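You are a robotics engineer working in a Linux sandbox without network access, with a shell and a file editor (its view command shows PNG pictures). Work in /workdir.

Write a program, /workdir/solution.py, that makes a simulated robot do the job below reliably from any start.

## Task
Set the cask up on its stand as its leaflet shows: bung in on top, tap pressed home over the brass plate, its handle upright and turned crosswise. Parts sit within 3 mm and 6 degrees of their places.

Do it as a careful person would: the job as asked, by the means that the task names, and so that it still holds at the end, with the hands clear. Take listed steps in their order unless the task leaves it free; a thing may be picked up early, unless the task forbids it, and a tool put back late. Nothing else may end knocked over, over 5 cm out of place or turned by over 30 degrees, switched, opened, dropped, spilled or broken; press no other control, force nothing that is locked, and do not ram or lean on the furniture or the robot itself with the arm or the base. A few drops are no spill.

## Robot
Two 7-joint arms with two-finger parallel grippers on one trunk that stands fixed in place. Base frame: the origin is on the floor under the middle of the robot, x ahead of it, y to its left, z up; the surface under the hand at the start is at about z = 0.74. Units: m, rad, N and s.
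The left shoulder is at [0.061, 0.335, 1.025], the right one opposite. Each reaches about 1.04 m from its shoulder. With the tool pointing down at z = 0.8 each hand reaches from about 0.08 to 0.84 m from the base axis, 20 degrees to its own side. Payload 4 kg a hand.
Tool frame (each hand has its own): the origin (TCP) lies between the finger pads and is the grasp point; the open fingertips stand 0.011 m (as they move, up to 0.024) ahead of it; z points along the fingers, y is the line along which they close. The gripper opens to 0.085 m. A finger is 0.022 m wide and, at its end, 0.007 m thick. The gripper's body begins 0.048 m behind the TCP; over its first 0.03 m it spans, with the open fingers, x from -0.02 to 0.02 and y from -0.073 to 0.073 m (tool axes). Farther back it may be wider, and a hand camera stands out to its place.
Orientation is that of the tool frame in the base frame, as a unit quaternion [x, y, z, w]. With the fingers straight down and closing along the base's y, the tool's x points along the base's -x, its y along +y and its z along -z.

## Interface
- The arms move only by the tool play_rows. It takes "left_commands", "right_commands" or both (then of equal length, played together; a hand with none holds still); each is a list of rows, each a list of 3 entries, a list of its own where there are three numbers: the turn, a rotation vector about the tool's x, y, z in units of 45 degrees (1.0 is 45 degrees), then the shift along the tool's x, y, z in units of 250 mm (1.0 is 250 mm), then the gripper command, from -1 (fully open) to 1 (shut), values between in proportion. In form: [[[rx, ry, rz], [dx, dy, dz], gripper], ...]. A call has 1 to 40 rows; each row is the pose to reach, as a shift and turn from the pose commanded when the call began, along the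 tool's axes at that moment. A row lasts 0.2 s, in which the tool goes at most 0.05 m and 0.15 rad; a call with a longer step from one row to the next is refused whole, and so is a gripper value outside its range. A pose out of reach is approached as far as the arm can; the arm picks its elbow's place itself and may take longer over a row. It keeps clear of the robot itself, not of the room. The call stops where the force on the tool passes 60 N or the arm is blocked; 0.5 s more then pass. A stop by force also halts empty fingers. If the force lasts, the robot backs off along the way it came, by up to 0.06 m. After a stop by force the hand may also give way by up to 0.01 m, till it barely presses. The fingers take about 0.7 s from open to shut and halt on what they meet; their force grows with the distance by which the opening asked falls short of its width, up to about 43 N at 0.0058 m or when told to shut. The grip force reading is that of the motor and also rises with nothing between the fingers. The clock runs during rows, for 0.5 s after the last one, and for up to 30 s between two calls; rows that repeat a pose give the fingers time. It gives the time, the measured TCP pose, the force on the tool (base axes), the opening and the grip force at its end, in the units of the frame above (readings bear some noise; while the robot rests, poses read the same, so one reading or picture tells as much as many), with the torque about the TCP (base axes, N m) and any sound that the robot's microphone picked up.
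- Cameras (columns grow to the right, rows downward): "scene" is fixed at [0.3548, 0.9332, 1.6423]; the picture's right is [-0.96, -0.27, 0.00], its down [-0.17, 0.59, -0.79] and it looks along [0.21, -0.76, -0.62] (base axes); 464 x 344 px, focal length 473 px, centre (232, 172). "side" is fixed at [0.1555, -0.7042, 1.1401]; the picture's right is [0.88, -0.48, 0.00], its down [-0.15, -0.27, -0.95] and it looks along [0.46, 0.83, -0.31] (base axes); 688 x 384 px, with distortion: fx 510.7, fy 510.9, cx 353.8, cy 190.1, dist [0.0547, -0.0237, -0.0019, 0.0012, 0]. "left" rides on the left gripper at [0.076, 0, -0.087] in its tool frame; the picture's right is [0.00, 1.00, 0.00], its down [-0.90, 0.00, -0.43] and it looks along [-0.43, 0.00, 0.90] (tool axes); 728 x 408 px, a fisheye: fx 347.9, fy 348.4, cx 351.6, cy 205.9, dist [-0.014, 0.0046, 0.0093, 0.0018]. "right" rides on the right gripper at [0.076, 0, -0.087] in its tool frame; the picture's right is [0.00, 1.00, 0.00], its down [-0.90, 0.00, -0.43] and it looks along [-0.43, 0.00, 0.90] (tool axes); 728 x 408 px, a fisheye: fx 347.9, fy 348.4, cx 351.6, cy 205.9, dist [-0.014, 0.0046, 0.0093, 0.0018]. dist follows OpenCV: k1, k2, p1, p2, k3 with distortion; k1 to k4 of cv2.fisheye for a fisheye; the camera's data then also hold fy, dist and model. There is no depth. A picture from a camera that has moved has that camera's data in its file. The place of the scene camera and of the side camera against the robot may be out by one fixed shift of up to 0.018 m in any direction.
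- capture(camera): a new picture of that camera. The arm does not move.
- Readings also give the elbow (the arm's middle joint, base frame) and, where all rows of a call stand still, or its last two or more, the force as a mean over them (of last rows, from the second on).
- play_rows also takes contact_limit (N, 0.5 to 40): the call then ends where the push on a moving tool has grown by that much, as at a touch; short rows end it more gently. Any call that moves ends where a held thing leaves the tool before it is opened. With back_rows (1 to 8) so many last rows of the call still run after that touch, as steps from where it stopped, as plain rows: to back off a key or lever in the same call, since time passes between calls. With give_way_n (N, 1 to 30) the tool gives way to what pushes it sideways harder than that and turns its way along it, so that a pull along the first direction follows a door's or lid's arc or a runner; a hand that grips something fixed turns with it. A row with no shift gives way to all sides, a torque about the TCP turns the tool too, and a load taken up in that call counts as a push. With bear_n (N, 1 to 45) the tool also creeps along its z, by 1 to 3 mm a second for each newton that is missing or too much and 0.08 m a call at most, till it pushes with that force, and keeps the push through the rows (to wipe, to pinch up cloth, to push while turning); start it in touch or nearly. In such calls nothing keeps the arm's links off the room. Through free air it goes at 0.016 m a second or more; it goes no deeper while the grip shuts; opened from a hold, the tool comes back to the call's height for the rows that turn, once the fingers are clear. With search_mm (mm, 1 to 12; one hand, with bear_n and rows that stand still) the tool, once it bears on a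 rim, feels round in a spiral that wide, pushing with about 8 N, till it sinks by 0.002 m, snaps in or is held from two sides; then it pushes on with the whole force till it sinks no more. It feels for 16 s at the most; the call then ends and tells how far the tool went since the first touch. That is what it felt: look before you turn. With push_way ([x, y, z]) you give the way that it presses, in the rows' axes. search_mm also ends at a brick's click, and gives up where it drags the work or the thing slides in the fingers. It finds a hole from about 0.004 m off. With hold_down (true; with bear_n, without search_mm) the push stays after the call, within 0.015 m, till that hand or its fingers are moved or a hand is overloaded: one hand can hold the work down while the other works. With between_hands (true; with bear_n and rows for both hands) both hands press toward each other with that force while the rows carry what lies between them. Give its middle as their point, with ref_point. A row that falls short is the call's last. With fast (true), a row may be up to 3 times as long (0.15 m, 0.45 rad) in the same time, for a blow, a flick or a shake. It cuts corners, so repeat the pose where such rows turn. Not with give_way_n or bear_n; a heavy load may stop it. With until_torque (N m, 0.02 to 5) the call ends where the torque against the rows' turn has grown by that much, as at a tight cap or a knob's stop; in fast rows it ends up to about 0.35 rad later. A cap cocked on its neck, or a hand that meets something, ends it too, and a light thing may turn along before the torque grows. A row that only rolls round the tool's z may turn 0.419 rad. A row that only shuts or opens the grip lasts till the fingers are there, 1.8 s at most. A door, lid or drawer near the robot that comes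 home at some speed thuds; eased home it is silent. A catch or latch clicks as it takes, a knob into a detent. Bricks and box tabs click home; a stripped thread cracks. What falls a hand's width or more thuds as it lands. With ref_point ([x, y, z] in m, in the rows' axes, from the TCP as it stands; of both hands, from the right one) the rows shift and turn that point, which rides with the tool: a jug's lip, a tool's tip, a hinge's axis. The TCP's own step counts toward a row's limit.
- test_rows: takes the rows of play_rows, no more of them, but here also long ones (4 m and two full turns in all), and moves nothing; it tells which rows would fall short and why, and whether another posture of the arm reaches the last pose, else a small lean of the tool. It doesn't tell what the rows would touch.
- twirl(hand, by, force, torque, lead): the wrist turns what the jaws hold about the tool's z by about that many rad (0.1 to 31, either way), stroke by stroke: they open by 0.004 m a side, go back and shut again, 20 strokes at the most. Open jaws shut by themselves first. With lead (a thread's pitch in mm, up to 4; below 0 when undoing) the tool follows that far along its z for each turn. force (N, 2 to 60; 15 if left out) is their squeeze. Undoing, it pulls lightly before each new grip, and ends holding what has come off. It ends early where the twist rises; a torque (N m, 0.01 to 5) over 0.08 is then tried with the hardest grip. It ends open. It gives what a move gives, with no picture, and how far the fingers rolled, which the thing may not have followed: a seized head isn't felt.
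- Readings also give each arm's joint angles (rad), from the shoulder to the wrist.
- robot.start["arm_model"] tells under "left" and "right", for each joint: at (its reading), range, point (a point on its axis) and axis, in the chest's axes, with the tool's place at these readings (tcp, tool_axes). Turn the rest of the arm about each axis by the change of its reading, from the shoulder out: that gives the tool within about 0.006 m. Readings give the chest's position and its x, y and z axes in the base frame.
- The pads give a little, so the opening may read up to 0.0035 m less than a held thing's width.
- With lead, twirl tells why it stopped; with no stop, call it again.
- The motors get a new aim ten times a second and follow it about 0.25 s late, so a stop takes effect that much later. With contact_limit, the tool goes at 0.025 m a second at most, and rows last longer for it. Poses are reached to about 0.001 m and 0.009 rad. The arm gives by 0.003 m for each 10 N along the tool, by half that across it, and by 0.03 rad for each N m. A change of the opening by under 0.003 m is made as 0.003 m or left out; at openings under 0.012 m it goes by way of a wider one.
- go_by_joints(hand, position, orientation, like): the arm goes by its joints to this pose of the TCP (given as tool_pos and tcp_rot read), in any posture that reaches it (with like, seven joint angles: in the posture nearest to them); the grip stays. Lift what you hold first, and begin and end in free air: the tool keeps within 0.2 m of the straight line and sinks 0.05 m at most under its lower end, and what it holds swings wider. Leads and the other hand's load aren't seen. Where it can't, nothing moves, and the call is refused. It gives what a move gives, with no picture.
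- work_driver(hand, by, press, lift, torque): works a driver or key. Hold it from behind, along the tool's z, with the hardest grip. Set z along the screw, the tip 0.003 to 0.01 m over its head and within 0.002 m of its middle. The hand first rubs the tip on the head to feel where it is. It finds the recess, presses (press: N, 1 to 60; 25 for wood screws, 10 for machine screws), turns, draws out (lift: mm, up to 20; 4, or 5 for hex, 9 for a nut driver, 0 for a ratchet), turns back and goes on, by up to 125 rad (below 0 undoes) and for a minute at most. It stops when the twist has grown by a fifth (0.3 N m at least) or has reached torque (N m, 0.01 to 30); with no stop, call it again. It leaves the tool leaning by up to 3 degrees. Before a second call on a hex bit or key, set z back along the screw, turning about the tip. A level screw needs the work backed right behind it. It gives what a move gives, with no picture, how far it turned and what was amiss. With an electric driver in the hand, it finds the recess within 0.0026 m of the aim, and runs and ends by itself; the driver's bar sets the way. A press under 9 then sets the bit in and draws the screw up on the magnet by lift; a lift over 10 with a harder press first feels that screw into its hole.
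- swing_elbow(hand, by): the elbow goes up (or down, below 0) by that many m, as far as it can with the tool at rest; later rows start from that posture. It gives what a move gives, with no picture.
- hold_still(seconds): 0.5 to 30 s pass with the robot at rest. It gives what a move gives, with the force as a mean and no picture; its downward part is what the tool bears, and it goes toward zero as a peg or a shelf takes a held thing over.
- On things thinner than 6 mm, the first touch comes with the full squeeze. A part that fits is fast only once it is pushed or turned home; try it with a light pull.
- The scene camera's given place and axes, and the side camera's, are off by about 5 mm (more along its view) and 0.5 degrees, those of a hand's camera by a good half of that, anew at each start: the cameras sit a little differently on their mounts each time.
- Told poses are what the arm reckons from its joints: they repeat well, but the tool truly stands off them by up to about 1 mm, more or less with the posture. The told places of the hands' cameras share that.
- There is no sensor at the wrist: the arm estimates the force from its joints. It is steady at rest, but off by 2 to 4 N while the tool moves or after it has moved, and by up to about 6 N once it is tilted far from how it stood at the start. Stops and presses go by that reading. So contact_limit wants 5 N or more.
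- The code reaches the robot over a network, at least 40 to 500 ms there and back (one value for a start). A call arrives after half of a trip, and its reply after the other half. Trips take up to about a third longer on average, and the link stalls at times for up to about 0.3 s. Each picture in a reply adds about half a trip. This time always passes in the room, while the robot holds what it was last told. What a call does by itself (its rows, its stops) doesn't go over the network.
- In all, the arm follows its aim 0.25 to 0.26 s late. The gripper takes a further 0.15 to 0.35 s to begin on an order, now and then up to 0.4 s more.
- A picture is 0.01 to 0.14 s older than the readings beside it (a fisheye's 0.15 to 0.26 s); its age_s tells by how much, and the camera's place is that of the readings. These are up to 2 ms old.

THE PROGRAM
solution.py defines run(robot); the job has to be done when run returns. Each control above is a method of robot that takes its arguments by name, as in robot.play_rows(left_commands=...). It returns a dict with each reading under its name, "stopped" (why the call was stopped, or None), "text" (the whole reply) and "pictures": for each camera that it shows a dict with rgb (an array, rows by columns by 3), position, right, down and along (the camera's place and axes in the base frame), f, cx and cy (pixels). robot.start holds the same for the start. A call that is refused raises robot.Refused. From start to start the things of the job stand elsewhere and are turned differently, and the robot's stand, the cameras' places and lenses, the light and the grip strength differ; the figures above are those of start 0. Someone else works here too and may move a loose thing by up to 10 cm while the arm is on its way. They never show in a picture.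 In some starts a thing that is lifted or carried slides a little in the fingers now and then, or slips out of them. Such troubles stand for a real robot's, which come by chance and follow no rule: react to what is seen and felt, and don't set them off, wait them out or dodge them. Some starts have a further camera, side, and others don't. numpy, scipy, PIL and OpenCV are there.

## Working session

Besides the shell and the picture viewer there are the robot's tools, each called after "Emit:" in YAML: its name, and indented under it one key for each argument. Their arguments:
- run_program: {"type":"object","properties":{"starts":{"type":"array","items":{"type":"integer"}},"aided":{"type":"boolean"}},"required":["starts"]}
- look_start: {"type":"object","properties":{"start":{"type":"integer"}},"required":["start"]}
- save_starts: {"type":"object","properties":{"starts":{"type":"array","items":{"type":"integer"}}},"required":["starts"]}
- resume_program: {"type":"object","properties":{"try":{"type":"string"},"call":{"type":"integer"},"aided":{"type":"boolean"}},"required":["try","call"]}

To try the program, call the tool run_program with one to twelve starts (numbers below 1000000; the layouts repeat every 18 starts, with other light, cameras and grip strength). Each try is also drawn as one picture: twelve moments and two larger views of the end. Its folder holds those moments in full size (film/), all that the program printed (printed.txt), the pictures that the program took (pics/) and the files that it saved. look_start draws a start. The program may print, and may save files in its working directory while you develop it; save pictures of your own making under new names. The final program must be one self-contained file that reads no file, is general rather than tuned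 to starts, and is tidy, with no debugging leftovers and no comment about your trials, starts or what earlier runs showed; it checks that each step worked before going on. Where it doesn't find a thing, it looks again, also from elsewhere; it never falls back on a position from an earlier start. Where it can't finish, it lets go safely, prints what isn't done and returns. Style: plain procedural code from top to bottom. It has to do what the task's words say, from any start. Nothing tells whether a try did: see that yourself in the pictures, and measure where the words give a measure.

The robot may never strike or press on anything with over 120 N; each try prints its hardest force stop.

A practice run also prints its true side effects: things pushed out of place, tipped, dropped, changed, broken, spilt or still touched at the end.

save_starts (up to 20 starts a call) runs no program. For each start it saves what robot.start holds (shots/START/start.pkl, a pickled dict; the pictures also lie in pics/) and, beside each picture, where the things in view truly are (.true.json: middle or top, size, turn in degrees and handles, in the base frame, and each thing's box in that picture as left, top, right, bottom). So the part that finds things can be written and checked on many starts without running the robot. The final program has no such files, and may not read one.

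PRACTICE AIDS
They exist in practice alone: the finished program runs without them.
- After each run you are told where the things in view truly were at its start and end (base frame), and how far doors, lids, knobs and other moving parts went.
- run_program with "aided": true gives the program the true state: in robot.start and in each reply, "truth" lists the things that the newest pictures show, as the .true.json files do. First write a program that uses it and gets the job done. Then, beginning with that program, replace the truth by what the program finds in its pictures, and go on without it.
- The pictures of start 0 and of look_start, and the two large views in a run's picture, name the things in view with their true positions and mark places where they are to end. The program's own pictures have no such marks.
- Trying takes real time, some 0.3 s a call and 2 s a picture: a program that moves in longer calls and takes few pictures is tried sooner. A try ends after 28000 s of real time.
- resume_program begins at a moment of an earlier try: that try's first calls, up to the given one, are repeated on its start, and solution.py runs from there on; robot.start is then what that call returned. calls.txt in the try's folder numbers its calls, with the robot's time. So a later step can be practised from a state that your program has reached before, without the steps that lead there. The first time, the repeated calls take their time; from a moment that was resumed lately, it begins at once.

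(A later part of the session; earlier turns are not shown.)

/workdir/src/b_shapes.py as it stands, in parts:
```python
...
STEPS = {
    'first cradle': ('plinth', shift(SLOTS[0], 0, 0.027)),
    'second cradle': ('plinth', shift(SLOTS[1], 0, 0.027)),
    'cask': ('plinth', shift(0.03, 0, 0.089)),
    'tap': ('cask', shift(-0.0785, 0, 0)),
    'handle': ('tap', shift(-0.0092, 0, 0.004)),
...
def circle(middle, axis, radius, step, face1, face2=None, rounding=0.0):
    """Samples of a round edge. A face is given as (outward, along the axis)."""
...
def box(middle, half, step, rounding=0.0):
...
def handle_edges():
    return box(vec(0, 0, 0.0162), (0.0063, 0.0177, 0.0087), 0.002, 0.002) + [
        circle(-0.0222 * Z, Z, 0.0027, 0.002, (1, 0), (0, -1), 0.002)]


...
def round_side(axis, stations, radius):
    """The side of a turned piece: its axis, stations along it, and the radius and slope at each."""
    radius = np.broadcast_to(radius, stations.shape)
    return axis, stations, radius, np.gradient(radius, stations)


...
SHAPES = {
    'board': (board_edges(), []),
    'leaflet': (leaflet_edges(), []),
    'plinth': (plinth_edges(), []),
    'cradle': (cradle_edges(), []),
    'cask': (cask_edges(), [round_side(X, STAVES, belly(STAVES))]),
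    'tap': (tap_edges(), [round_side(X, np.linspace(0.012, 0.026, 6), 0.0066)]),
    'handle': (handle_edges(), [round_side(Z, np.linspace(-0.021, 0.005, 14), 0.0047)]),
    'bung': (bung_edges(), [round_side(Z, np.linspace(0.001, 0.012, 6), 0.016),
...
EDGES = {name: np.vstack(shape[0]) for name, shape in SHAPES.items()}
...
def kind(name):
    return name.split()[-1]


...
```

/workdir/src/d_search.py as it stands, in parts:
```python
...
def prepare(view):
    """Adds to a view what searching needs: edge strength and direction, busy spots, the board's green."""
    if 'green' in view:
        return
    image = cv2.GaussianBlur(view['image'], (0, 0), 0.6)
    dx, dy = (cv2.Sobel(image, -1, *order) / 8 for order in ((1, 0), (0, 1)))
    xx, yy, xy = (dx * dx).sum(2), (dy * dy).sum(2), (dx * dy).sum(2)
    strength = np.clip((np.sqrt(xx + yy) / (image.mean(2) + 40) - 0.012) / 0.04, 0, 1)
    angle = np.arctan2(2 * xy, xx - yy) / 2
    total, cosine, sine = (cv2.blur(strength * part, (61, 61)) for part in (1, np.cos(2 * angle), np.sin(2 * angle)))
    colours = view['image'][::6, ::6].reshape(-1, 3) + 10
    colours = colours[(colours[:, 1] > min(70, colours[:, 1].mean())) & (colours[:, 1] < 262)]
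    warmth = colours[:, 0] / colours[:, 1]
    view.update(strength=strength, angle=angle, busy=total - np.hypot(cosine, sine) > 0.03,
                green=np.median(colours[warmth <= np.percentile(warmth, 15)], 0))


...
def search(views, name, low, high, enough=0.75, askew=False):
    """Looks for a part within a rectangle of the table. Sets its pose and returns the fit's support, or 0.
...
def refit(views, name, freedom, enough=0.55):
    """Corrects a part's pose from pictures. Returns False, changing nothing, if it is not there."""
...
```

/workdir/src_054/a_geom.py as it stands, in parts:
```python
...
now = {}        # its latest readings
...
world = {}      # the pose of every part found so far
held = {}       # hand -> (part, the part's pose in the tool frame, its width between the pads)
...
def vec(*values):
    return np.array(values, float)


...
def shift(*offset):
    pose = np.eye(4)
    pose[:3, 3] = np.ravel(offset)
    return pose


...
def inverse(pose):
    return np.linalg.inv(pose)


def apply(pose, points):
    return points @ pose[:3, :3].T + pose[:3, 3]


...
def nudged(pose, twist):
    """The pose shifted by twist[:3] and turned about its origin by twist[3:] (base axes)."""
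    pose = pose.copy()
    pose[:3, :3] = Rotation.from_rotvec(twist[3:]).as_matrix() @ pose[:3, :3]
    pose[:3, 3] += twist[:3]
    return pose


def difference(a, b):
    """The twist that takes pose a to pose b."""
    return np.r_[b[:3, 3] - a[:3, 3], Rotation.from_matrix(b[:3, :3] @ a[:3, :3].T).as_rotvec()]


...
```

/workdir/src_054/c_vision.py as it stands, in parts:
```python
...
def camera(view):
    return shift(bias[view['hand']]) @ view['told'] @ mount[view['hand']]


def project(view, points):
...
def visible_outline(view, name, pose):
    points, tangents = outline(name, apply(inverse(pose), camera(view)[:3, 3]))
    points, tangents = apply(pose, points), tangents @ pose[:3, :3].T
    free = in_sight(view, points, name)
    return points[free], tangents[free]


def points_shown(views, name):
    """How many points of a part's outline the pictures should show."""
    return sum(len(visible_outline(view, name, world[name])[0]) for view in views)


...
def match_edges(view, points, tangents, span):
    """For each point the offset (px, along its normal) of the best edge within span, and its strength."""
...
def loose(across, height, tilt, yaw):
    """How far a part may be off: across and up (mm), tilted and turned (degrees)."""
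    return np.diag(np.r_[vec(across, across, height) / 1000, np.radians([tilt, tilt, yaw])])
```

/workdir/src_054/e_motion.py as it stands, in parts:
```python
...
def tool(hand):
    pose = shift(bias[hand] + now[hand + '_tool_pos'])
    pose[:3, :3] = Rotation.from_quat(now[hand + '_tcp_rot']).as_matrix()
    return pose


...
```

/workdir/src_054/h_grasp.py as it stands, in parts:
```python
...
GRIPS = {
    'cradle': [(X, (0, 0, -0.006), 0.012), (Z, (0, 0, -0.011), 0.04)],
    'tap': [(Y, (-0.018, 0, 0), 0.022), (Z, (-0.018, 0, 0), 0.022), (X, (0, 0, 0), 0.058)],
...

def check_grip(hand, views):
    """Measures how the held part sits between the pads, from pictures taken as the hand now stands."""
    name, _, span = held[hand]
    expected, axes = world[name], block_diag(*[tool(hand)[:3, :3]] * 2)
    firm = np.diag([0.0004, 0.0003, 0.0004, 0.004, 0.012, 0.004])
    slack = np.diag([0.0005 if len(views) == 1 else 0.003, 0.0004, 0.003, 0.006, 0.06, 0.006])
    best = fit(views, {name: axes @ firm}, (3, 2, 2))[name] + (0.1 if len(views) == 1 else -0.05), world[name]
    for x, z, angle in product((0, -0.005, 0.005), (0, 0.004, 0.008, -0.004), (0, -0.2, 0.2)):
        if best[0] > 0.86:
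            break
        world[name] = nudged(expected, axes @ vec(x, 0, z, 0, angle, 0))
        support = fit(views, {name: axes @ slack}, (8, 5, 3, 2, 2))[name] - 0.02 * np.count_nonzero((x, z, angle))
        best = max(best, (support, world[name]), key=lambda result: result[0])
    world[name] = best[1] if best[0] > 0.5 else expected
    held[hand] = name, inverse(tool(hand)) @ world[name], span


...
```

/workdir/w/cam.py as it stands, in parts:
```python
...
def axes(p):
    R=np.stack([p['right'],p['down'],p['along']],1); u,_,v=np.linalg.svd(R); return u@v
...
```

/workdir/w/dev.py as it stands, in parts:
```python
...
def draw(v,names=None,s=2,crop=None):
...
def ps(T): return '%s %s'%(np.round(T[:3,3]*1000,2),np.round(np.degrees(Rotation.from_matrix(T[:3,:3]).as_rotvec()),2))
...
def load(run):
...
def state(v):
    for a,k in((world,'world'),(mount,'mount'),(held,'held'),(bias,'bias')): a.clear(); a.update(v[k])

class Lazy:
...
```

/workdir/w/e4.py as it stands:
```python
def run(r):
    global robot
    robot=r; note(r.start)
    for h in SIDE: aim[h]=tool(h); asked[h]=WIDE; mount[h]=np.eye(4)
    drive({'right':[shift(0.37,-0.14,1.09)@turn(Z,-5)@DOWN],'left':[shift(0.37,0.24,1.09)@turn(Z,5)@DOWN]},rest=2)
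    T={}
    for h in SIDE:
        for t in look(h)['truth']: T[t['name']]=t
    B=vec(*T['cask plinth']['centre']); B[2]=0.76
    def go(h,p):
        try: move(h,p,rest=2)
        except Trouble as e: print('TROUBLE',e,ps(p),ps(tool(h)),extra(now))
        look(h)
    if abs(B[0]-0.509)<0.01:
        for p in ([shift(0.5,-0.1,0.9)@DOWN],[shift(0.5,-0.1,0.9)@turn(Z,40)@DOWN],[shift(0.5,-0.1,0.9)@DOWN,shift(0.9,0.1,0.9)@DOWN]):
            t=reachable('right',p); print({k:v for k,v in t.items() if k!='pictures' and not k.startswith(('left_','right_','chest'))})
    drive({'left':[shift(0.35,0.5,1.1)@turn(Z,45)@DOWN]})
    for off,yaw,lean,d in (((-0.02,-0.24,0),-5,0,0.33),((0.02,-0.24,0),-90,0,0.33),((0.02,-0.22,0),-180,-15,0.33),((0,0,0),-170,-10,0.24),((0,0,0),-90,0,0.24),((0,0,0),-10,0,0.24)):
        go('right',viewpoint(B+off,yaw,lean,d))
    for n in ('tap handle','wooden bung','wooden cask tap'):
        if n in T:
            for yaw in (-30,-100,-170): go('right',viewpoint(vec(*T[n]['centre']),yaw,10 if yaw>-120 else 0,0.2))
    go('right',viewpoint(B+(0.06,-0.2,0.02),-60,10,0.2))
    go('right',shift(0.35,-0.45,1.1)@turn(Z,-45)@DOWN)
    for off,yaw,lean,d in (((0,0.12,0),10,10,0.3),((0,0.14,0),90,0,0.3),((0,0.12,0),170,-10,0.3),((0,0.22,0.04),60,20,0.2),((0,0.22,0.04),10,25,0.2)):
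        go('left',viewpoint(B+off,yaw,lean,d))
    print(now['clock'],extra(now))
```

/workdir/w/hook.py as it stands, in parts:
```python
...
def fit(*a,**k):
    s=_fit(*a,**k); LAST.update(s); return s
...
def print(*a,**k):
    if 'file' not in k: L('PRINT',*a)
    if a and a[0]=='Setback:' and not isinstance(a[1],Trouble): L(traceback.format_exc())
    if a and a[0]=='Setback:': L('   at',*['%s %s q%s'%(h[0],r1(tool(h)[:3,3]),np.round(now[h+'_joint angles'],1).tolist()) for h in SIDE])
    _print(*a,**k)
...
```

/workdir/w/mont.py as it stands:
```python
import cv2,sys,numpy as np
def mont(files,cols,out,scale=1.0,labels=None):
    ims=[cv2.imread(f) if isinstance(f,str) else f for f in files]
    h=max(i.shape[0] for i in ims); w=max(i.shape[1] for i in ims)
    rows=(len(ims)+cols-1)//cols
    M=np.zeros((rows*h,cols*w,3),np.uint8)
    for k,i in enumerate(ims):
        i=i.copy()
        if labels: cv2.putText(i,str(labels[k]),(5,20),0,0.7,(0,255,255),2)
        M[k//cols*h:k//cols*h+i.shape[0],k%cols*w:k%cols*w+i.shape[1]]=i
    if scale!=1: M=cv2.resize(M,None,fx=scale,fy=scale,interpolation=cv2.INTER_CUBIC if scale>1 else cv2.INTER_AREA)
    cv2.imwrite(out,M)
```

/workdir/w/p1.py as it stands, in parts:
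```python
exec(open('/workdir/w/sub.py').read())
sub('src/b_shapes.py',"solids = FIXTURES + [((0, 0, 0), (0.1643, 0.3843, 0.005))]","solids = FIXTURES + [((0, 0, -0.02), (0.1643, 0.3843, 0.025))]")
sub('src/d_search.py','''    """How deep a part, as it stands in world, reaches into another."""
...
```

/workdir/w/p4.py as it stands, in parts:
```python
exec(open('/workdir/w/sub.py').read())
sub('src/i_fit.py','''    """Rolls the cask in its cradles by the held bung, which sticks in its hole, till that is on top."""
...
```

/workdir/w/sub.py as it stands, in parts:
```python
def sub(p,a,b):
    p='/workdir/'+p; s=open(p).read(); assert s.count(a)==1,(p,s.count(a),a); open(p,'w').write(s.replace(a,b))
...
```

```bash
cd /workdir; awk '$1>135 && $1<420' runs/059_start73/log.txt | grep -v "reach \|   at " | cut -c1-170 | head -60; echo; grep -h "MISFIT\|SEATED\|PRESS\|ROLL\|BUNG" runs/059_start71/log.txt | cut -c1-170 | tail -22
```

```text
143   advance right gone 16.2 of 22.0 lag [-0.5, -1.0, -5.9] F [-1.3, -0.9, 9.9] moved [0.5, 1.0, -16.2]
149   joints left [-0.1, 0.2, 0.2, 1.6, -0.0, 1.4, 2.2]
161   refit plinth v[16, 17] True 1.00 d [0.4, 0.4, -0.1] [0.0, 0.0, 0.1] err [0.5, -2.1, -0.5] tilt 0
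161   refit first cradle v[16, 17] True 0.94 d [0.5, 0.3, 0.5] [0.1, -0.3, -0.0] err [-0.2, -1.5, 0.2] tilt 0
161 SEATED first cradle B [459, 1] y-90 | 
161 MISFIT first cradle 0.7 mm 0.3 deg [0.5, 0.3, 0.5]
165   joints right [-0.7, 0.3, -1.0, 1.6, 0.3, 1.4, 1.6]
167 plan second cradle 1s right open 28 hold [0.0, 0.0, 13.0] pick yaw -90 [0.1, -0.1] goal yaw -90 [-0.1, -0.2]
173   refit second cradle v[18] True 0.96 d [-0.4, -1.1, -0.2] [0.3, 0.1, -0.1] err [-0.2, -2.3, 0.2] tilt 0
173   refit tap v[18] True 0.97 d [-0.3, -0.8, -0.0] [0.0, -0.0, 0.4] err [0.1, -1.9, 0.1] tilt 90
173   refit handle v[18] True 0.99 d [-0.2, -1.1, 0.0] [0.0, -0.0, 0.1] err [-0.3, -2.3, 0.4] tilt 0
173   refit bung v[18] True 1.00 d [-0.5, -0.5, -0.1] [0.0, 0.0, -0.0] err [-0.2, -1.8, -0.1] tilt 0
176   refit second cradle v[18, 19] True 0.93 d [0.0, 0.0, -0.1] [-0.2, -0.0, -0.0] err [-0.2, -2.3, 0.0] tilt 0
185     !! 119 ['stopped in row 5 (right hand): the held thing left the tool; the commanded pose is now the measured one']
187 PRINT Setback: the right arm was stopped: stopped in row 5 (right hand): the held thing left the tool; the commanded pose is now the measured one
211   search second cradle: 0.98 (3 views, 2s)
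211 plan second cradle 0s none
211 plan second cradle 0s none
211 plan second cradle 1s none
211 plan second cradle 2s none
211 plan second cradle 0s none
211 plan tap 4s right open 38 hold [-18.0, -0.0, 18.7] pick yaw -180 [-0.2, -0.1] goal yaw -60 [-0.0, -0.0]
222   refit tap v[23] True 0.97 d [-0.8, 0.1, 0.1] [-0.2, 0.1, 0.5] err [-0.4, -1.1, 0.2] tilt 90
222   refit second cradle v[23] True 0.98 d [-0.5, 0.2, 0.1] [-0.1, 0.0, -0.1] err [-0.3, -1.1, 0.2] tilt 90
225   refit tap v[23, 24] False 0.50 d [0.0, 0.0, 0.0] [0.0, 0.0, 0.0] err [-0.4, -1.1, 0.2] tilt 90
225 PRINT Setback: the tap is not where it was
249   search tap: 0.00 (3 views, 0s)
249   refit tap v[25, 26, 27] False 0.00 d [0.0, 0.0, 0.0] [0.0, 0.0, 0.0] err [32.6, -59.1, 0.2] tilt 90
249   search tap: 0.96 (3 views, 7s)
249 plan second cradle 0s none
249 plan second cradle 0s none
249 plan second cradle 1s none
249 plan second cradle 2s none
249 plan second cradle 0s none
249 plan bung 5s right open 48 hold [0.0, 0.0, 21.2] pick yaw -105 [0.0, -0.0] goal yaw -120 [-0.0, 0.0]
265   refit bung v[28] False 0.19 d [0.0, 0.0, 0.0] [0.0, 0.0, 0.0] err [9.3, -25.3, -1.0] tilt 90
265 PRINT Setback: the bung is not where it was
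287   search bung: 0.86 (3 views, 2s)
287 plan second cradle 0s none
287 plan second cradle 0s none
287 plan second cradle 1s none
287 plan second cradle 2s none
287 plan second cradle 0s none
287 plan bung 1s none
287 plan bung 5s right open 48 hold [19.9, -5.3, 2.7] pick yaw -68 [14.5, -10.4] goal yaw -89 [10.1, -14.8]
301   refit bung v[32] True 0.84 d [-0.4, -0.3, -0.1] [-0.4, -0.1, 0.3] err [-0.2, -2.0, 0.1] tilt 90
301   refit second cradle v[32] True 0.95 d [-0.8, -0.6, -0.0] [-0.0, 0.0, -0.0] err [-0.6, -1.9, 0.1] tilt 90
301   refit tap v[32] True 0.96 d [-0.3, -0.7, -0.1] [-0.1, -0.1, 0.3] err [-0.3, -2.1, 0.2] tilt 90
304   refit bung v[32, 33] True 0.85 d [0.1, -0.3, 0.0] [-0.0, -0.0, -0.3] err [-0.1, -2.2, 0.1] tilt 90
316   grip v[34] 0.44 1s w 31.9 d [0.1, -0.9, -3.3] [0.0, -2.7, 0.0] err [-1.2, -1.1, 2.5] tilt 89
323   advance right gone 1.5 of 12.0 lag [-0.3, 0.1, -1.6] F [-1.0, 1.1, 2.9] moved [0.1, 0.0, -1.5]
328   refit bung v[35] True 0.84 d [0.6, 0.6, 0.0] [-0.9, -0.0, 0.3] err [-0.9, -2.0, -0.2] tilt 90
332   joints right [-0.7, 0.4, -1.0, 1.6, 0.3, 1.4, 1.6]
334 plan second cradle 0s none
334 plan second cradle 0s none
334 plan second cradle 1s none
334 plan second cradle 3s none
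334 plan second cradle 0s none
334 PRINT Setback: there is no way to take the second cradle
355   search second cradle: 0.99 (3 views, 2s)

246 MISFIT second cradle 0.1 mm 0.2 deg [0.0, 0.0, 0.0]
252 MISFIT cask 226.4 mm 0.2 deg [-30.0, 219.8, -45.0]
252 MISFIT cask 226.4 mm 0.2 deg [-30.0, 219.8, -45.0]
313 MISFIT cask 4.2 mm 0.1 deg [-0.2, -0.3, 4.2]
327 MISFIT cask 0.8 mm 1.5 deg [0.6, -0.1, -0.5]
421 SEATED tap B [559, 150] y-90 | cask[32, 1, 848] y-90 t90 tap[-48, 1, 847] y-91 t93
484 PRESS snap True forces [(-37, 37), (-37, 37), (-3, 5), (-3, 4), (0, 0)] cap ([60, 48], [48, 37])
524 SEATED tap B [558, 151] y-90 | cask[30, 1, 848] y-90 t90 tap[-48, 1, 848] y-90 t90
524 MISFIT tap 0.1 mm 0.9 deg [0.0, -0.1, 0.1]
524 MISFIT cask 1.2 mm 1.1 deg [-0.9, 0.7, 0.3]
614 SEATED handle B [558, 151] y-90 | cask[27, 1, 848] y-90 t90 tap[-51, 1, 848] y-90 t90 hand[-60, 1, 852] y-89 t1
614 MISFIT handle 0.6 mm 1.4 deg [-0.3, 0.2, 0.4]
677 ROLL from 0.8 moved [0.0, 0.0, 0.0] [0.0, 0.0, 0.0] lag [0.9, -0.5, -1.9] F [1.0, -0.4, 2.4] -> [1.0, -0.4, 2.4]
693 SEATED bung B [558, 151] y-90 | cask[27, 1, 848] y-90 t90 tap[-51, 1, 848] y-90 t90 hand[-60, 1, 852] y-89 t1 bung[26, 1, 902] y-56 t1
722 BUNG pressed, max F 35.8
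753 SEATED tap B [558, 151] y-90 | cask[28, 1, 848] y-90 t90 tap[-50, 1, 848] y-90 t90 hand[-59, 1, 852] y-89 t1 bung[27, 0, 902] y-56 t1
753 SEATED handle B [558, 151] y-90 | cask[28, 1, 848] y-90 t90 tap[-50, 1, 848] y-90 t90 hand[-59, 1, 852] y-89 t1 bung[27, 0, 902] y-56 t1
753 SEATED bung B [558, 151] y-90 | cask[28, 1, 848] y-90 t90 tap[-50, 1, 848] y-90 t90 hand[-59, 1, 852] y-89 t1 bung[27, 0, 902] y-56 t1
753 MISFIT tap 0.2 mm 0.7 deg [0.0, -0.1, -0.2]
753 MISFIT handle 0.2 mm 0.8 deg [0.1, 0.1, -0.0]
753 MISFIT bung 0.6 mm 0.5 deg [-0.6, 0.0, 0.0]
753 MISFIT cask 2.0 mm 0.1 deg [-2.0, 0.2, -0.0]
```

```bash
cd /workdir; cat > w/t37.py <<'EOF'
exec(open('/workdir/w/dev.py').read())
R=Lazy('059_start73'); n=len(glob.glob(R.run+'/v*.pkl')); print(n)
V=[R[i] for i in (n-3,n-2,n-1)]; state(V[-1]); held.clear()
for k in STEPS: print(k,ps(inverse(world['board'])@world[k]))
ims=[draw(v,['second cradle'],s=2,crop=('second cradle',110)) for v in V]
cv2.imwrite('w/m1.png',np.hstack(ims))
EOF
python3 w/t37.py
```

```text
57
first cradle [70.05  1.29 41.42] [-0.02 -0.46  0.21]
second cradle [ -20.49 -182.51   11.41] [  0.41 -90.01   0.35]
cask [ -0.58 220.59  58.62] [ 0.19  0.14 -0.07]
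tap [-122.57 -101.85   16.54] [ 0.07 -0.01 -4.26]
handle [  18.61 -319.48   30.56] [ -0.11   0.03 101.31]
bung [  70.72 -269.16   21.02] [-69.63 -70.13 -68.57]
```

View /workdir/w/m1.png

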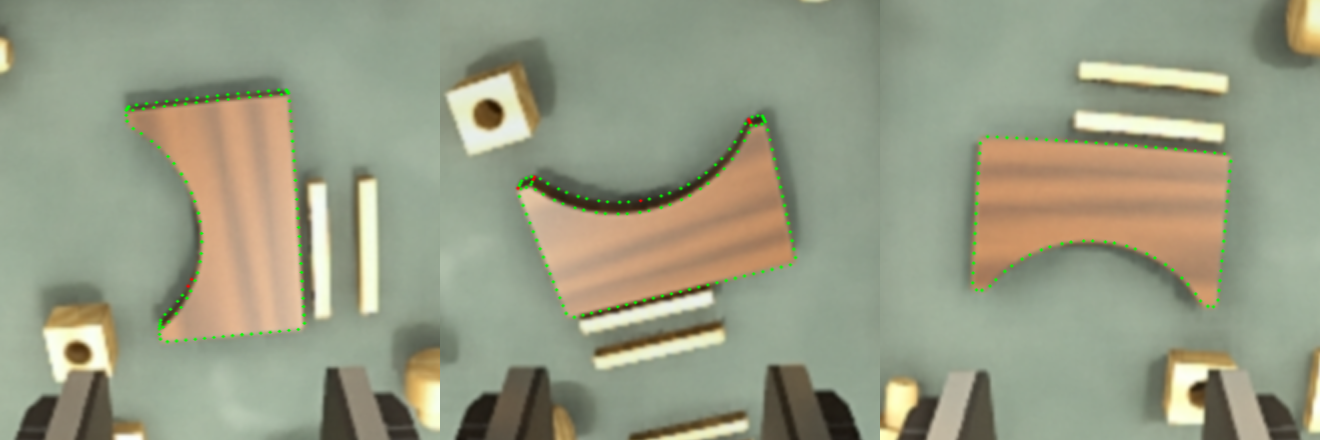

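```bash
cd /workdir; cat w/t31.py; awk '$1>524 && $1<700' runs/059_start71/log.txt | grep -v "reach \|   at " | cut -c1-170 | head -40
```

```text
exec(open('/workdir/w/dev.py').read())
import sys
R=Lazy('050_start33')
reachable=lambda h,p:True
rng=np.random.default_rng(int(sys.argv[3]) if len(sys.argv)>3 else 1)
name=sys.argv[1]
import glob
n=len(glob.glob('/workdir/runs/050_start33/v*.pkl'))
W0=R[12]['world']; W1=R[n-1]['world']
res=[]
for trial in range(int(sys.argv[2])):
    world.clear(); done.clear(); held.clear(); world.update(W0)
    for s in STEPS:
        if s==name: break
        world[s]=W1[s]; done[s]=1
    rests=RESTS[kind(name)]
    while True:
        k=rng.integers(len(rests)); o,h,_=rests[k]
        p=on_board(rng.uniform(-0.16,0.12),rng.uniform(-0.3,0.1)); p[2]=ground(p[None])[0]+h
        world[name]=placed(turn(Z,rng.uniform(0,360))@o,p)
        if overlap(name)<0.0015: break
    t=time.time()
    goals=[seat(name)@tw for tw in TWINS[kind(name)]]
    how='direct' if choose_grasp(name,goals,5) else None
    if not how:
        for j,rest in enumerate(rests):
            if choose_grasp(name,resting_poses(name,rest)): how='aside%d'%j; break
    res.append((k,how))
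    if not how: print('NONE rest',k,ps(inverse(world['board'])@world[name]),'%.0fs'%(time.time()-t),flush=True)
from collections import Counter
print(name,sorted(Counter(res).items(),key=str))
530 plan handle 1s right open 52 hold [4.0, -0.0, 30.7] pick yaw -146 [0.0, 0.0] goal yaw -0 [0.3, 0.0]
537   refit handle v[48] True 1.00 d [-0.4, 0.1, -0.1] [-0.1, 0.3, 0.5] err [-0.1, 0.8, 0.0] tilt 0
541   refit handle v[48, 49] True 0.99 d [-0.3, -0.1, -0.6] [-0.1, 0.0, 0.0] err [-0.4, 0.7, -0.6] tilt 0
554   refit tap v[50] True 0.89 d [0.7, -0.2, 0.1] [0.4, 0.1, 0.2] err [-0.5, 0.6, 0.6] tilt 90
554   grip v[50] 0.95 0s w 35.9 d [-0.2, 1.0, 0.0] [-0.1, 0.1, 0.0] err [0.0, 0.5, -0.0] tilt 0
558     ARM left 30 mm in stand_by<line_up<insert
564   refit tap v[50, 51] True 0.91 d [-0.1, 0.1, -0.7] [0.4, 0.0, -0.6] err [-0.6, 0.7, -0.1] tilt 90
567   refit tap v[52] True 0.91 d [0.2, -0.9, -1.3] [0.0, 0.0, 0.0] err [-0.3, -0.2, -1.3] tilt 90
567   grip v[51, 52] 0.65 1s w 35.9 d [-2.2, -0.5, 3.6] [0.1, 3.4, 0.0] err [2.7, 0.4, -3.7] tilt 0
578   advance right gone 8.1 of 34.5 lag [0.4, -0.1, -4.1] F [-0.3, -1.5, 6.6] moved [-0.8, 0.8, -8.1]
598   advance right gone 33.4 of 34.5 lag [0.0, -0.4, -0.8] F [2.9, -0.4, 2.4] moved [0.7, 0.6, -33.4]
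614   refit plinth v[53, 54] True 0.98 d [-0.1, 0.1, 0.2] [-0.0, 0.0, 0.1] err [0.2, 1.3, 0.3] tilt 0
614   refit cask v[53, 54] True 0.95 d [-2.4, 0.1, -0.0] [-0.1, 0.0, 0.0] err [-0.1, 0.8, 0.4] tilt 90
614   refit tap v[53, 54] True 0.79 d [-2.8, 0.5, -0.1] [1.1, 0.9, 0.2] err [-0.3, 1.2, -0.2] tilt 90
614   refit handle v[53, 54] True 0.81 d [-0.3, 0.2, 0.4] [-0.3, -0.3, 1.4] err [-0.8, 1.2, 0.4] tilt 1
614 SEATED handle B [558, 151] y-90 | cask[27, 1, 848] y-90 t90 tap[-51, 1, 848] y-90 t90 hand[-60, 1, 852] y-89 t1
614 MISFIT handle 0.6 mm 1.4 deg [-0.3, 0.2, 0.4]
619 plan bung 2s right open 48 hold [3.6, -0.0, 26.9] pick yaw -180 [-0.0, 10.0] goal yaw -0 [1.0, -10.0]
628   refit bung v[55] True 0.97 d [0.0, 0.1, -0.1] [-0.0, -0.1, -0.0] err [0.2, 0.9, 0.1] tilt 0
632   refit bung v[55, 56] True 0.99 d [-0.4, -0.1, -0.4] [-0.0, -0.0, -0.0] err [-0.2, 0.8, -0.4] tilt 0
650   refit cask v[57] True 0.97 d [0.0, -0.4, -0.3] [-0.1, -0.0, 0.0] err [-0.1, 0.3, 0.1] tilt 90
650   grip v[57] 0.54 0s w 31.3 d [-0.1, 0.7, 3.0] [0.0, -1.7, 0.0] err [-0.0, 0.8, -0.6] tilt 1
661   refit cask v[57, 58] True 0.97 d [0.3, 0.1, -0.3] [-0.1, -0.1, -0.1] err [0.3, 0.5, -0.3] tilt 90
663   refit cask v[59] True 1.00 d [-0.5, 0.4, -0.4] [-0.0, 0.0, 0.0] err [-0.2, 0.8, -0.7] tilt 90
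663   grip v[58, 59] 0.86 0s w 31.3 d [0.1, 0.0, -0.6] [0.0, 1.2, -0.0] err [0.5, 0.4, 0.0] tilt 2
677   advance right gone 18.0 of 20.0 lag [0.9, -0.5, -1.9] F [1.0, -0.4, 2.4] moved [-0.3, 0.7, -18.0]
677 ROLL from 0.8 moved [0.0, 0.0, 0.0] [0.0, 0.0, 0.0] lag [0.9, -0.5, -1.9] F [1.0, -0.4, 2.4] -> [1.0, -0.4, 2.4]
693   refit plinth v[60, 61] True 0.99 d [-0.3, -0.3, -0.0] [-0.0, 0.0, -0.1] err [-0.1, 1.0, 0.3] tilt 0
693   refit cask v[60, 61] True 0.95 d [-0.3, 0.0, 0.4] [0.0, -0.0, 0.0] err [-0.0, 0.5, 0.2] tilt 90
693   refit bung v[60, 61] True 0.79 d [-0.2, -0.3, -1.1] [0.1, -0.0, 0.0] err [0.7, 0.2, -0.9] tilt 1
693 SEATED bung B [558, 151] y-90 | cask[27, 1, 848] y-90 t90 tap[-51, 1, 848] y-90 t90 hand[-60, 1, 852] y-89 t1 bung[26, 1, 902] y-56 t1
```

```bash
cd /workdir; cat > w/t38.py <<'EOF'
exec(open('/workdir/w/dev.py').read())
R=Lazy('059_start71'); V=[R[51],R[52]]; state(V[1])
hand='right'
now.update({hand+'_tool_pos':V[1]['hands'][hand][0][:3,3],hand+'_tcp_rot':Rotation.from_matrix(V[1]['hands'][hand][0][:3,:3]).as_quat()})
known=world['tap']; refit([V[1]],'tap',loose(2,2,0.05,0.05)); V[1]['told']=shift(known[:3,3]-world['tap'][:3,3])@V[1]['told']; world['tap']=known
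name='handle'; expected=world[name]; axes=block_diag(*[tool(hand)[:3,:3]]*2)
ims=[np.hstack([draw(v,['handle'],s=2,crop=('handle',110)) for v in V])]
firm=np.diag([0.0004,0.0003,0.0004,0.004,0.012,0.004]); slack=np.diag([0.003,0.0004,0.003,0.006,0.06,0.006])
print('firm',fit(V,{name:axes@firm},(3,2,2)),np.round(difference(expected,world[name])*1000,1),[points_shown([v],name) for v in V])
res=[]
for x,z,a in product((0,-0.005,0.005),(0,0.004,0.008,-0.004),(0,-0.2,0.2)):
    world[name]=nudged(expected,axes@vec(x,0,z,0,a,0)); s=fit(V,{name:axes@slack},(8,5,3,2,2))[name]
    res.append((s-0.02*np.count_nonzero((x,z,a)),s,(x,z,a),world[name]))
for r in sorted(res,key=lambda r:-r[0])[:6]: print('%.2f %.2f'%r[:2],r[2],np.round(difference(expected,r[3])*1000,1))
world[name]=max(res,key=lambda r:r[0])[3]
ims.append(np.hstack([draw(v,['handle'],s=2,crop=('handle',110)) for v in V]))
cv2.imwrite('w/m1.png',np.hstack(ims))
EOF
python3 w/t38.py; grep -h "grip v\[[0-9]*, " runs/05[1-9]*/log.txt | python3 -c "
import sys,re,numpy as np
E=[]
for l in sys.stdin:
    m=re.search(r'\] ([\d.]+) \d+s w ([\d.]+) d (\[.*?\]) (\[.*?\]) err (\[.*?\])',l)
    if m: E.append((float(m[1]),float(m[2]),eval(m[3]),eval(m[4]),eval(m[5])))
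print(len(E))
for e in E:
    if np.linalg.norm(e[2])>1.8 or np.abs(e[4]).max()>2.6: print(e)
"
```

```text
firm {'handle': np.float32(0.74812883)} [-0.3  0.3  0.1  0.5  3.7 -0. ] [71, 23]
0.78 0.82 (-0.005, 0.004, 0) [ 2.2 -0.5 -3.6 -2.7 59.1  0.1]
0.77 0.81 (-0.005, 0.008, 0) [ 2.3 -0.5 -3.8 -2.3 62.7  0.2]
0.76 0.82 (-0.005, 0.008, 0.2) [  3.4  -0.6  -6.8   1.5 165.8   1.2]
0.75 0.75 (0, 0, 0) [-0.6  0.4  0.4  0.6  4.4 -0. ]
0.74 0.76 (0, -0.004, 0) [-0.7  0.4  0.4  0.7  2.8 -0. ]
0.74 0.80 (-0.005, 0.004, 0.2) [  2.8  -0.6  -5.2   0.5 111.7   1. ]
243
(0.4, 22.1, [0.5, -0.2, 3.4], [0.0, 6.3, -0.0], [-0.6, -0.9, 0.4])
(0.59, 36.0, [-0.8, -0.5, 1.7], [0.1, 3.4, 0.0], [1.6, -1.3, -1.3])
(0.32, 12.0, [0.2, 0.4, 6.6], [0.0, 0.2, -0.4], [2.1, -1.1, -0.4])
(0.87, 36.0, [-1.3, 0.1, 2.5], [0.1, 1.4, -0.0], [2.1, -0.0, 0.1])
(0.54, 36.0, [-2.1, -0.1, 1.3], [-0.0, -11.4, -0.0], [3.0, -1.5, 1.1])
(0.9, 36.0, [7.3, -0.2, -3.1], [0.0, 1.1, -0.0], [-0.9, -1.4, -0.2])
(0.96, 36.0, [2.3, 0.3, -2.5], [-0.0, 2.3, 0.0], [-1.9, 1.3, -0.1])
(0.94, 12.0, [0.6, -0.4, 7.7], [-0.1, 0.3, 0.1], [-1.3, -0.4, 0.0])
(0.9, 12.0, [-0.1, 0.1, 2.0], [-0.4, -1.0, -0.1], [0.1, -1.5, -0.2])
(0.92, 36.0, [-1.1, -0.6, 2.0], [0.1, 1.8, -0.0], [0.7, -0.9, -1.3])
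(0.55, 36.0, [-1.4, -0.6, 5.1], [0.1, 10.7, 0.0], [2.6, -1.5, -5.9])
(0.91, 12.0, [0.5, 0.3, 4.4], [-0.2, -0.1, -0.3], [1.0, -0.7, -0.4])
(0.86, 32.0, [-1.2, -0.2, 1.8], [0.0, -1.4, -0.0], [0.5, -0.3, -0.3])
(0.95, 36.0, [1.9, -0.0, -3.2], [-0.2, -0.9, 0.0], [-0.8, 0.6, -0.4])
(0.88, 36.0, [1.2, -0.4, -1.7], [0.1, -0.6, 0.0], [-0.3, -0.7, -1.2])
(0.59, 36.0, [1.3, -0.4, -2.1], [0.0, -0.7, -0.0], [-0.3, -0.9, -1.3])
(0.89, 36.1, [-2.5, -0.6, 4.0], [0.1, 3.4, -0.0], [1.2, -0.4, -1.2])
(0.5, 31.1, [0.4, 0.1, -1.6], [-0.0, -1.5, 0.0], [1.5, 0.7, -11.7])
(0.36, 31.6, [-1.3, 0.7, 1.6], [0.0, 0.5, 0.0], [1.2, 1.3, 0.5])
(0.8, 31.1, [0.6, -0.0, 3.7], [-0.0, 0.3, 0.0], [1.0, 0.8, -0.3])
(0.59, 36.0, [-1.0, -0.4, 1.6], [0.1, 0.9, 0.0], [2.2, -0.1, -0.9])
(0.89, 12.1, [0.0, 0.1, 4.6], [-0.6, 0.3, -0.1], [-0.2, 0.2, 0.2])
(0.9, 36.1, [-0.9, -0.2, 1.8], [0.2, 1.3, 0.0], [2.9, -0.4, -1.0])
(0.87, 11.9, [0.8, -0.1, -2.3], [-0.1, -0.1, -0.4], [0.8, 0.6, 0.0])
(0.91, 36.0, [-2.4, -0.4, 3.8], [0.2, 2.5, 0.0], [1.5, -0.1, -1.7])
(0.92, 11.9, [-0.9, 0.3, 3.4], [-0.4, -1.4, -0.2], [0.2, 1.0, -0.2])
(0.65, 35.9, [-2.2, -0.5, 3.6], [0.1, 3.4, 0.0], [2.7, 0.4, -3.7])
(0.88, 12.1, [0.4, 0.0, 4.8], [-0.1, -1.0, -0.2], [0.1, -1.5, 0.0])
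(0.92, 22.0, [0.6, -0.4, 2.0], [-0.0, 2.7, -0.1], [0.2, -0.6, 1.1])
(0.89, 21.9, [1.3, -0.2, -1.6], [0.0, 0.4, 0.0], [-0.3, 0.3, 0.6])
(0.93, 36.0, [-1.5, -0.0, 7.9], [0.1, 6.1, 0.0], [0.5, 2.1, -0.1])
(0.92, 35.9, [-1.4, -0.3, 1.8], [0.1, -0.2, -0.1], [0.5, -0.3, 0.3])
```

View /workdir/w/m1.png

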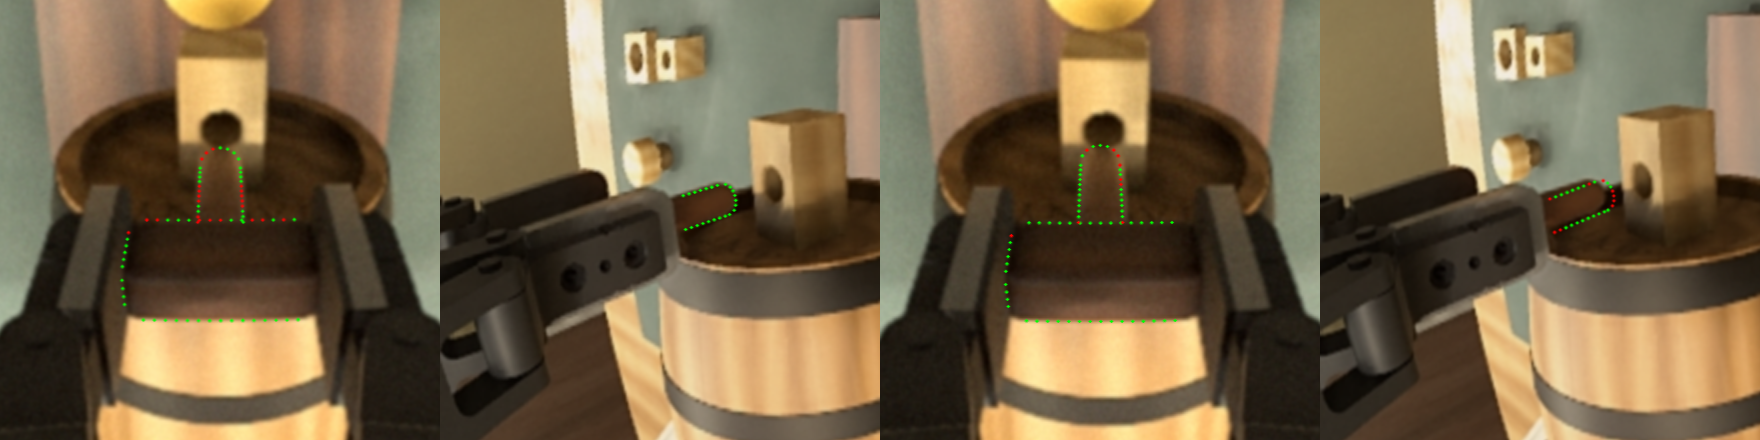

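```bash
cd /workdir; cat > w/t39.py <<'EOF'
exec(open('/workdir/w/dev.py').read())
import re
# gather: held-handle own views right at the first grip check, with no slide; fit the head's half sizes
S=[]
for run in sorted(glob.glob('/workdir/runs/05[469]_*')):
    T=open(run+'/log.txt').read()
    for m in re.finditer(r'grip v\[(\d+), (\d+)\] [\d.]+ \d+s w (3[56]\.\d) d (\[.*?\]) (\[.*?\]) err (\[.*?\])',T):
        S.append((run.split('/')[-1],int(m[1]),int(m[2]),eval(m[4]),eval(m[6])))
print(len(S))
D=[]
for run,a,b,d,err in S:
    R=Lazy(run); V=[R[a],R[b]]; state(V[1]); hand=V[0]['hand']
    known=world['tap']; ok=refit([V[1]],'tap',loose(2,2,0.05,0.05)); V[1]['told']=shift(known[:3,3]-world['tap'][:3,3])@V[1]['told']; world['tap']=known
    t=[t for v in V for t in v['truth'] if t['name']=='tap handle'][-1]; tt=[t for v in V for t in v['truth'] if t['name']=='wooden cask tap'][-1]
    rel=np.subtract(t['centre'],tt['centre'])+world['tap'][:3,3]
    for v in V:
        for k in ('strength','angle','busy'): v.pop(k,None)
    D.append((run,V,dict(world),dict(mount),dict(bias),dict(held),rel,ok))
pickle.dump(D,open('/tmp/hd.pkl','wb'))
EOF
python3 w/t39.py; cat > w/t40.py <<'EOF'
exec(open('/workdir/w/dev.py').read())
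D=pickle.load(open('/tmp/hd.pkl','rb'))
def setst(d):
    for a,b in zip((world,mount,bias,held),d[2:6]): a.clear(); a.update(b)
VV=[]
for d in D:
    setst(d); 
    if np.linalg.norm(world['handle'][:3,3]-d[6])>0.0022: continue
    v=d[1][0]; 
    # residuals per edge of the head, after a firm fit on both views
    fit(d[1],{'handle':loose(0.3,0.3,0.3,0.3)},(3,2,2))
    P,T=visible_outline(v,'handle',world['handle']); q,n,o,st=match_edges(v,P,T,4)
    L=apply(inverse(world['handle']),P); c=project(v,apply(world['handle'],vec(0,0,0.0162))); c2=project(v,apply(world['handle'],vec(0,0,-0.015)))
    eye=apply(inverse(world['handle']),camera(v)[:3,3]); sx=np.sign(eye[0]); mm=np.linalg.norm(eye)/v['focal'][0]*1000
    out=[]
    for lab,m,cc in (('low',(L[:,2]>0.006)&(L[:,2]<0.011)&(np.abs(L[:,1])<0.014)&(np.abs(L[:,1])>0.005),c),('top',(L[:,2]>0.021)&(np.abs(L[:,1])<0.014),c),('tip',L[:,2]<-0.022,c2),('stem',(L[:,2]>-0.02)&(L[:,2]<0.005),None)):
        m=m&(st>0.3)
        cc=project(v,apply(world['handle'],L*(0,0,1))) if cc is None else cc
        s=np.sign(((q-cc)*n).sum(1))
        out.append(np.median((o*s)[m])*mm if m.sum()>2 else np.nan)
    VV.append(out); 
VV=np.array(VV); print(np.round(VV.T,1)); print(np.nanmedian(VV,0), np.round(eye*1000))
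EOF
python3 w/t40.py
```

```text
33
[[-0.8 -0.1 -0.5  0.1 -0.3 -0.6 -0.5 -0.7 -0.8 -0.2 -0.4 -0.5 -0.7 -0.6 -0.2 -0.2 -0.4 -0.6 -0.  -0.9 -0.7 -0.1 -0.5 -0.6 -0.8 -0.2]
 [-0.   0.  -0.1  0.2 -0.2 -0.1 -0.1 -0.   0.  -0.  -0.2 -0.1  0.   0.1 -0.1 -0.1 -0.2  0.  -0.4  0.   0.1  0.  -0.  -0.  -0.  -0.4]
 [ 0.1 -0.7  0.2  0.1 -0.   0.3  0.3 -0.2  0.  -0.5  0.7 -0.  -0.1  0.  -0.2  0.4  0.  -0.1 -0.2  0.2 -0.1 -0.2 -0.3 -0.4  0.2  0. ]
 [-0.   0.1 -0.   0.5  0.6  0.5  0.2  0.5  0.3  0.2  0.5  0.5  0.5  0.3  0.3  0.1  0.1 -0.2  0.5  0.3  0.5  0.2 -0.4  0.5  0.6  0.4]]
[-0.4977 -0.0305 -0.0026  0.3235] [ 98.   1. 103.]
```

```bash
cd /workdir; cat > w/p5.py <<'EOF'
exec(open('/workdir/w/sub.py').read())
sub('src/h_grasp.py','''def check_grip(hand, views):''','''def fit_evenly(views, name, freedom, spans):
    """Fits a part. Returns its support with each picture that shows it well counting alike."""
    fit(views, {name: freedom}, spans)
    supports = [fit([view], {name: 0 * freedom}, (2,))[name] for view in views]
    return np.average(supports, weights=[min(20, points_shown([view], name)) + 1e-9 for view in views])


def check_grip(hand, views):''')
sub('src/h_grasp.py','''best = fit(views, {name: axes @ firm}, (3, 2, 2))[name] + (0.1 if len(views) == 1 else -0.05), world[name]''','''best = fit_evenly(views, name, axes @ firm, (3, 2, 2)) + (0.1 if len(views) == 1 else -0.02), world[name]''')
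sub('src/h_grasp.py','''support = fit(views, {name: axes @ slack}, (8, 5, 3, 2, 2))[name] - 0.02 * np.count_nonzero((x, z, angle))''','''support = fit_evenly(views, name, axes @ slack, (8, 5, 3, 2, 2)) - 0.02 * np.count_nonzero((x, z, angle))''')
EOF
cp src/h_grasp.py /tmp/h_old.py; python3 w/p5.py; cat > w/t41.py <<'EOF'
exec(open('/workdir/w/dev.py').read())
D=pickle.load(open('/tmp/hd.pkl','rb'))
def setst(d):
    for a,b in zip((world,mount,bias,held),d[2:6]): a.clear(); a.update(b)
def model(lo,r,stem):
    e=box(vec(0,0,(lo+0.0249)/2),(0.0063,0.0177,(0.0249-lo)/2),0.002,r)+[circle(-0.0222*Z,Z,stem-0.002,0.002,(1,0),(0,-1),0.002)]
    SHAPES['handle']=(e,[round_side(Z,np.linspace(-0.021,0.005,14),stem)]); EDGES['handle']=np.vstack(e)
which=sys.argv[1]
if which=='old': exec(open('/tmp/h_old.py').read())
for lo,stem in ((0.0075,0.0047),(0.0083,0.0047),(0.0083,0.0049),(0.0088,0.0049)):
    model(lo,0.002,stem); E=[]
    for d in D:
        setst(d); V=d[1] if d[7] else d[1][:1]; hand=V[0]['hand']; T=d[1][1]['hands'][hand][0]
        now.update({hand+'_tool_pos':T[:3,3],hand+'_tcp_rot':Rotation.from_matrix(T[:3,:3]).as_quat()})
        check_grip(hand,V)
        tip=apply(world['handle'],-0.022*Z)-world['handle'][:3,3]
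        E.append(np.r_[(world['handle'][:3,3]-d[6])*1000,fit(V,{'handle':np.zeros((6,6))},(2,))['handle']])
    E=np.array(E); print(which,lo,stem,'mean',np.round(E.mean(0),2),'sd',np.round(E.std(0),2),'x:',np.round(np.sort(E[:,0])[[0,1,-3,-2,-1]],1),flush=True)
EOF
(python3 w/t41.py old & python3 w/t41.py new; wait) | sort
```

```text
new 0.0075 0.0047 mean [ 0.48 -0.01 -0.22  0.86] sd [0.53 0.56 0.64 0.04] x: [-0.8 -0.6  1.1  1.2  1.6]
new 0.0083 0.0047 mean [ 0.35  0.07 -0.1   0.89] sd [0.5  0.6  0.61 0.04] x: [-0.8 -0.6  1.   1.1  1.5]
new 0.0083 0.0049 mean [ 0.34  0.05 -0.05  0.9 ] sd [0.52 0.55 0.76 0.04] x: [-0.7 -0.4  1.   1.2  1.4]
new 0.0088 0.0049 mean [0.19 0.09 0.16 0.9 ] sd [0.49 0.51 0.53 0.04] x: [-0.9 -0.5  0.9  0.9  1.2]
old 0.0075 0.0047 mean [ 0.62 -0.06 -0.41  0.87] sd [0.68 0.58 0.87 0.04] x: [-0.7 -0.5  1.4  1.6  3.3]
old 0.0083 0.0047 mean [ 0.39  0.01 -0.19  0.89] sd [0.51 0.61 0.64 0.04] x: [-0.8 -0.6  1.   1.1  1.5]
old 0.0083 0.0049 mean [0.3  0.05 0.04 0.9 ] sd [0.49 0.51 0.55 0.04] x: [-0.7 -0.4  1.   1.   1.4]
old 0.0088 0.0049 mean [0.13 0.08 0.24 0.9 ] sd [0.53 0.5  0.54 0.04] x: [-0.9 -0.9  0.9  0.9  1.2]
```

```bash
cd /workdir; cat > w/p6.py <<'EOF'
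exec(open('/workdir/w/sub.py').read())
sub('src/b_shapes.py','''box(vec(0, 0, 0.0162), (0.0063, 0.0177, 0.0087), 0.002, 0.002) + [
        circle(-0.0222 * Z, Z, 0.0027, 0.002''','''box(vec(0, 0, 0.0168), (0.0063, 0.0177, 0.0081), 0.002, 0.002) + [
        circle(-0.0222 * Z, Z, 0.0029, 0.002''')
sub('src/b_shapes.py',"np.linspace(-0.021, 0.005, 14), 0.0047)","np.linspace(-0.021, 0.005, 14), 0.0049)")
sub('src/h_grasp.py',"""    'cradle': [(X, (0, 0, -0.006), 0.012), (Z, (0, 0, -0.011), 0.04)],""","""    'cradle': [(X, (0, 0, -0.006), 0.012), (Z, (0, 0, -0.011), 0.04),
               (Z, (0, 0.045, 0), 0.062), (Z, (0, -0.045, 0), 0.062)],""")
EOF
python3 w/p6.py; cat > w/t42.py <<'EOF'
exec(open('/workdir/w/dev.py').read())
import re
which=sys.argv[1]
if which=='old': exec(open('/tmp/h_old.py').read())
E={}
for run in sorted(glob.glob('/workdir/runs/05[469]_*')):
    for m in re.finditer(r'grip v\[(\d+), (\d+)\]',open(run+'/log.txt').read()):
        R=Lazy(run.split('/')[-1]); V=[R[int(m[1])],R[int(m[2])]]; state(V[1]); hand=V[0]['hand']; name=held[hand][0]; host=STEPS[name][0]
        known=world[host]; refit([V[1]],host,loose(2,2,0.05,0.05)); V[1]['told']=shift(known[:3,3]-world[host][:3,3])@V[1]['told']; world[host]=known
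        tr=lambda n:min([t for v in V for t in v['truth'] if t['name'].split()[-1]==kind(n)],key=lambda t:np.linalg.norm(world[n][:3,3]-t['centre']))['centre']
        try: rel=np.subtract(tr(name),tr(host))+world[host][:3,3]
        except ValueError: continue
        T=V[1]['hands'][hand][0]; now.update({hand+'_tool_pos':T[:3,3],hand+'_tcp_rot':Rotation.from_matrix(T[:3,:3]).as_quat()})
        check_grip(hand,V); e=(world[name][:3,3]-rel)*1000
        if np.abs(e).max()<9: E.setdefault(kind(name),[]).append(e)
for k,e in E.items(): e=np.array(e); print(k,which,len(e),'mean',np.round(e.mean(0),2),'sd',np.round(e.std(0),2),'max',np.round(np.abs(e).max(0),1))
EOF
(python3 w/t42.py old & python3 w/t42.py new; wait) | sort
```

```text
bung new 32 mean [-0.07 -0.   -0.01] sd [0.48 0.43 0.29] max [1.  0.8 0.8]
bung old 32 mean [-0.08  0.02  0.01] sd [0.47 0.44 0.26] max [0.9 0.8 0.6]
cradle new 66 mean [ 0.18 -0.22  0.08] sd [0.36 0.39 0.33] max [0.9 0.9 0.9]
cradle old 66 mean [ 0.18 -0.2   0.09] sd [0.37 0.38 0.31] max [0.9 0.9 0.9]
handle new 33 mean [0.26 0.08 0.11] sd [0.51 0.51 0.57] max [1.3 1.3 1. ]
handle old 33 mean [0.23 0.08 0.16] sd [0.5  0.51 0.55] max [1.3 1.3 1.4]
tap new 35 mean [-0.    0.18 -0.19] sd [0.44 0.54 0.37] max [1.  1.2 1. ]
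tap old 35 mean [-0.13  0.2  -0.08] sd [0.49 0.55 0.36] max [1.1 1.2 1. ]
```

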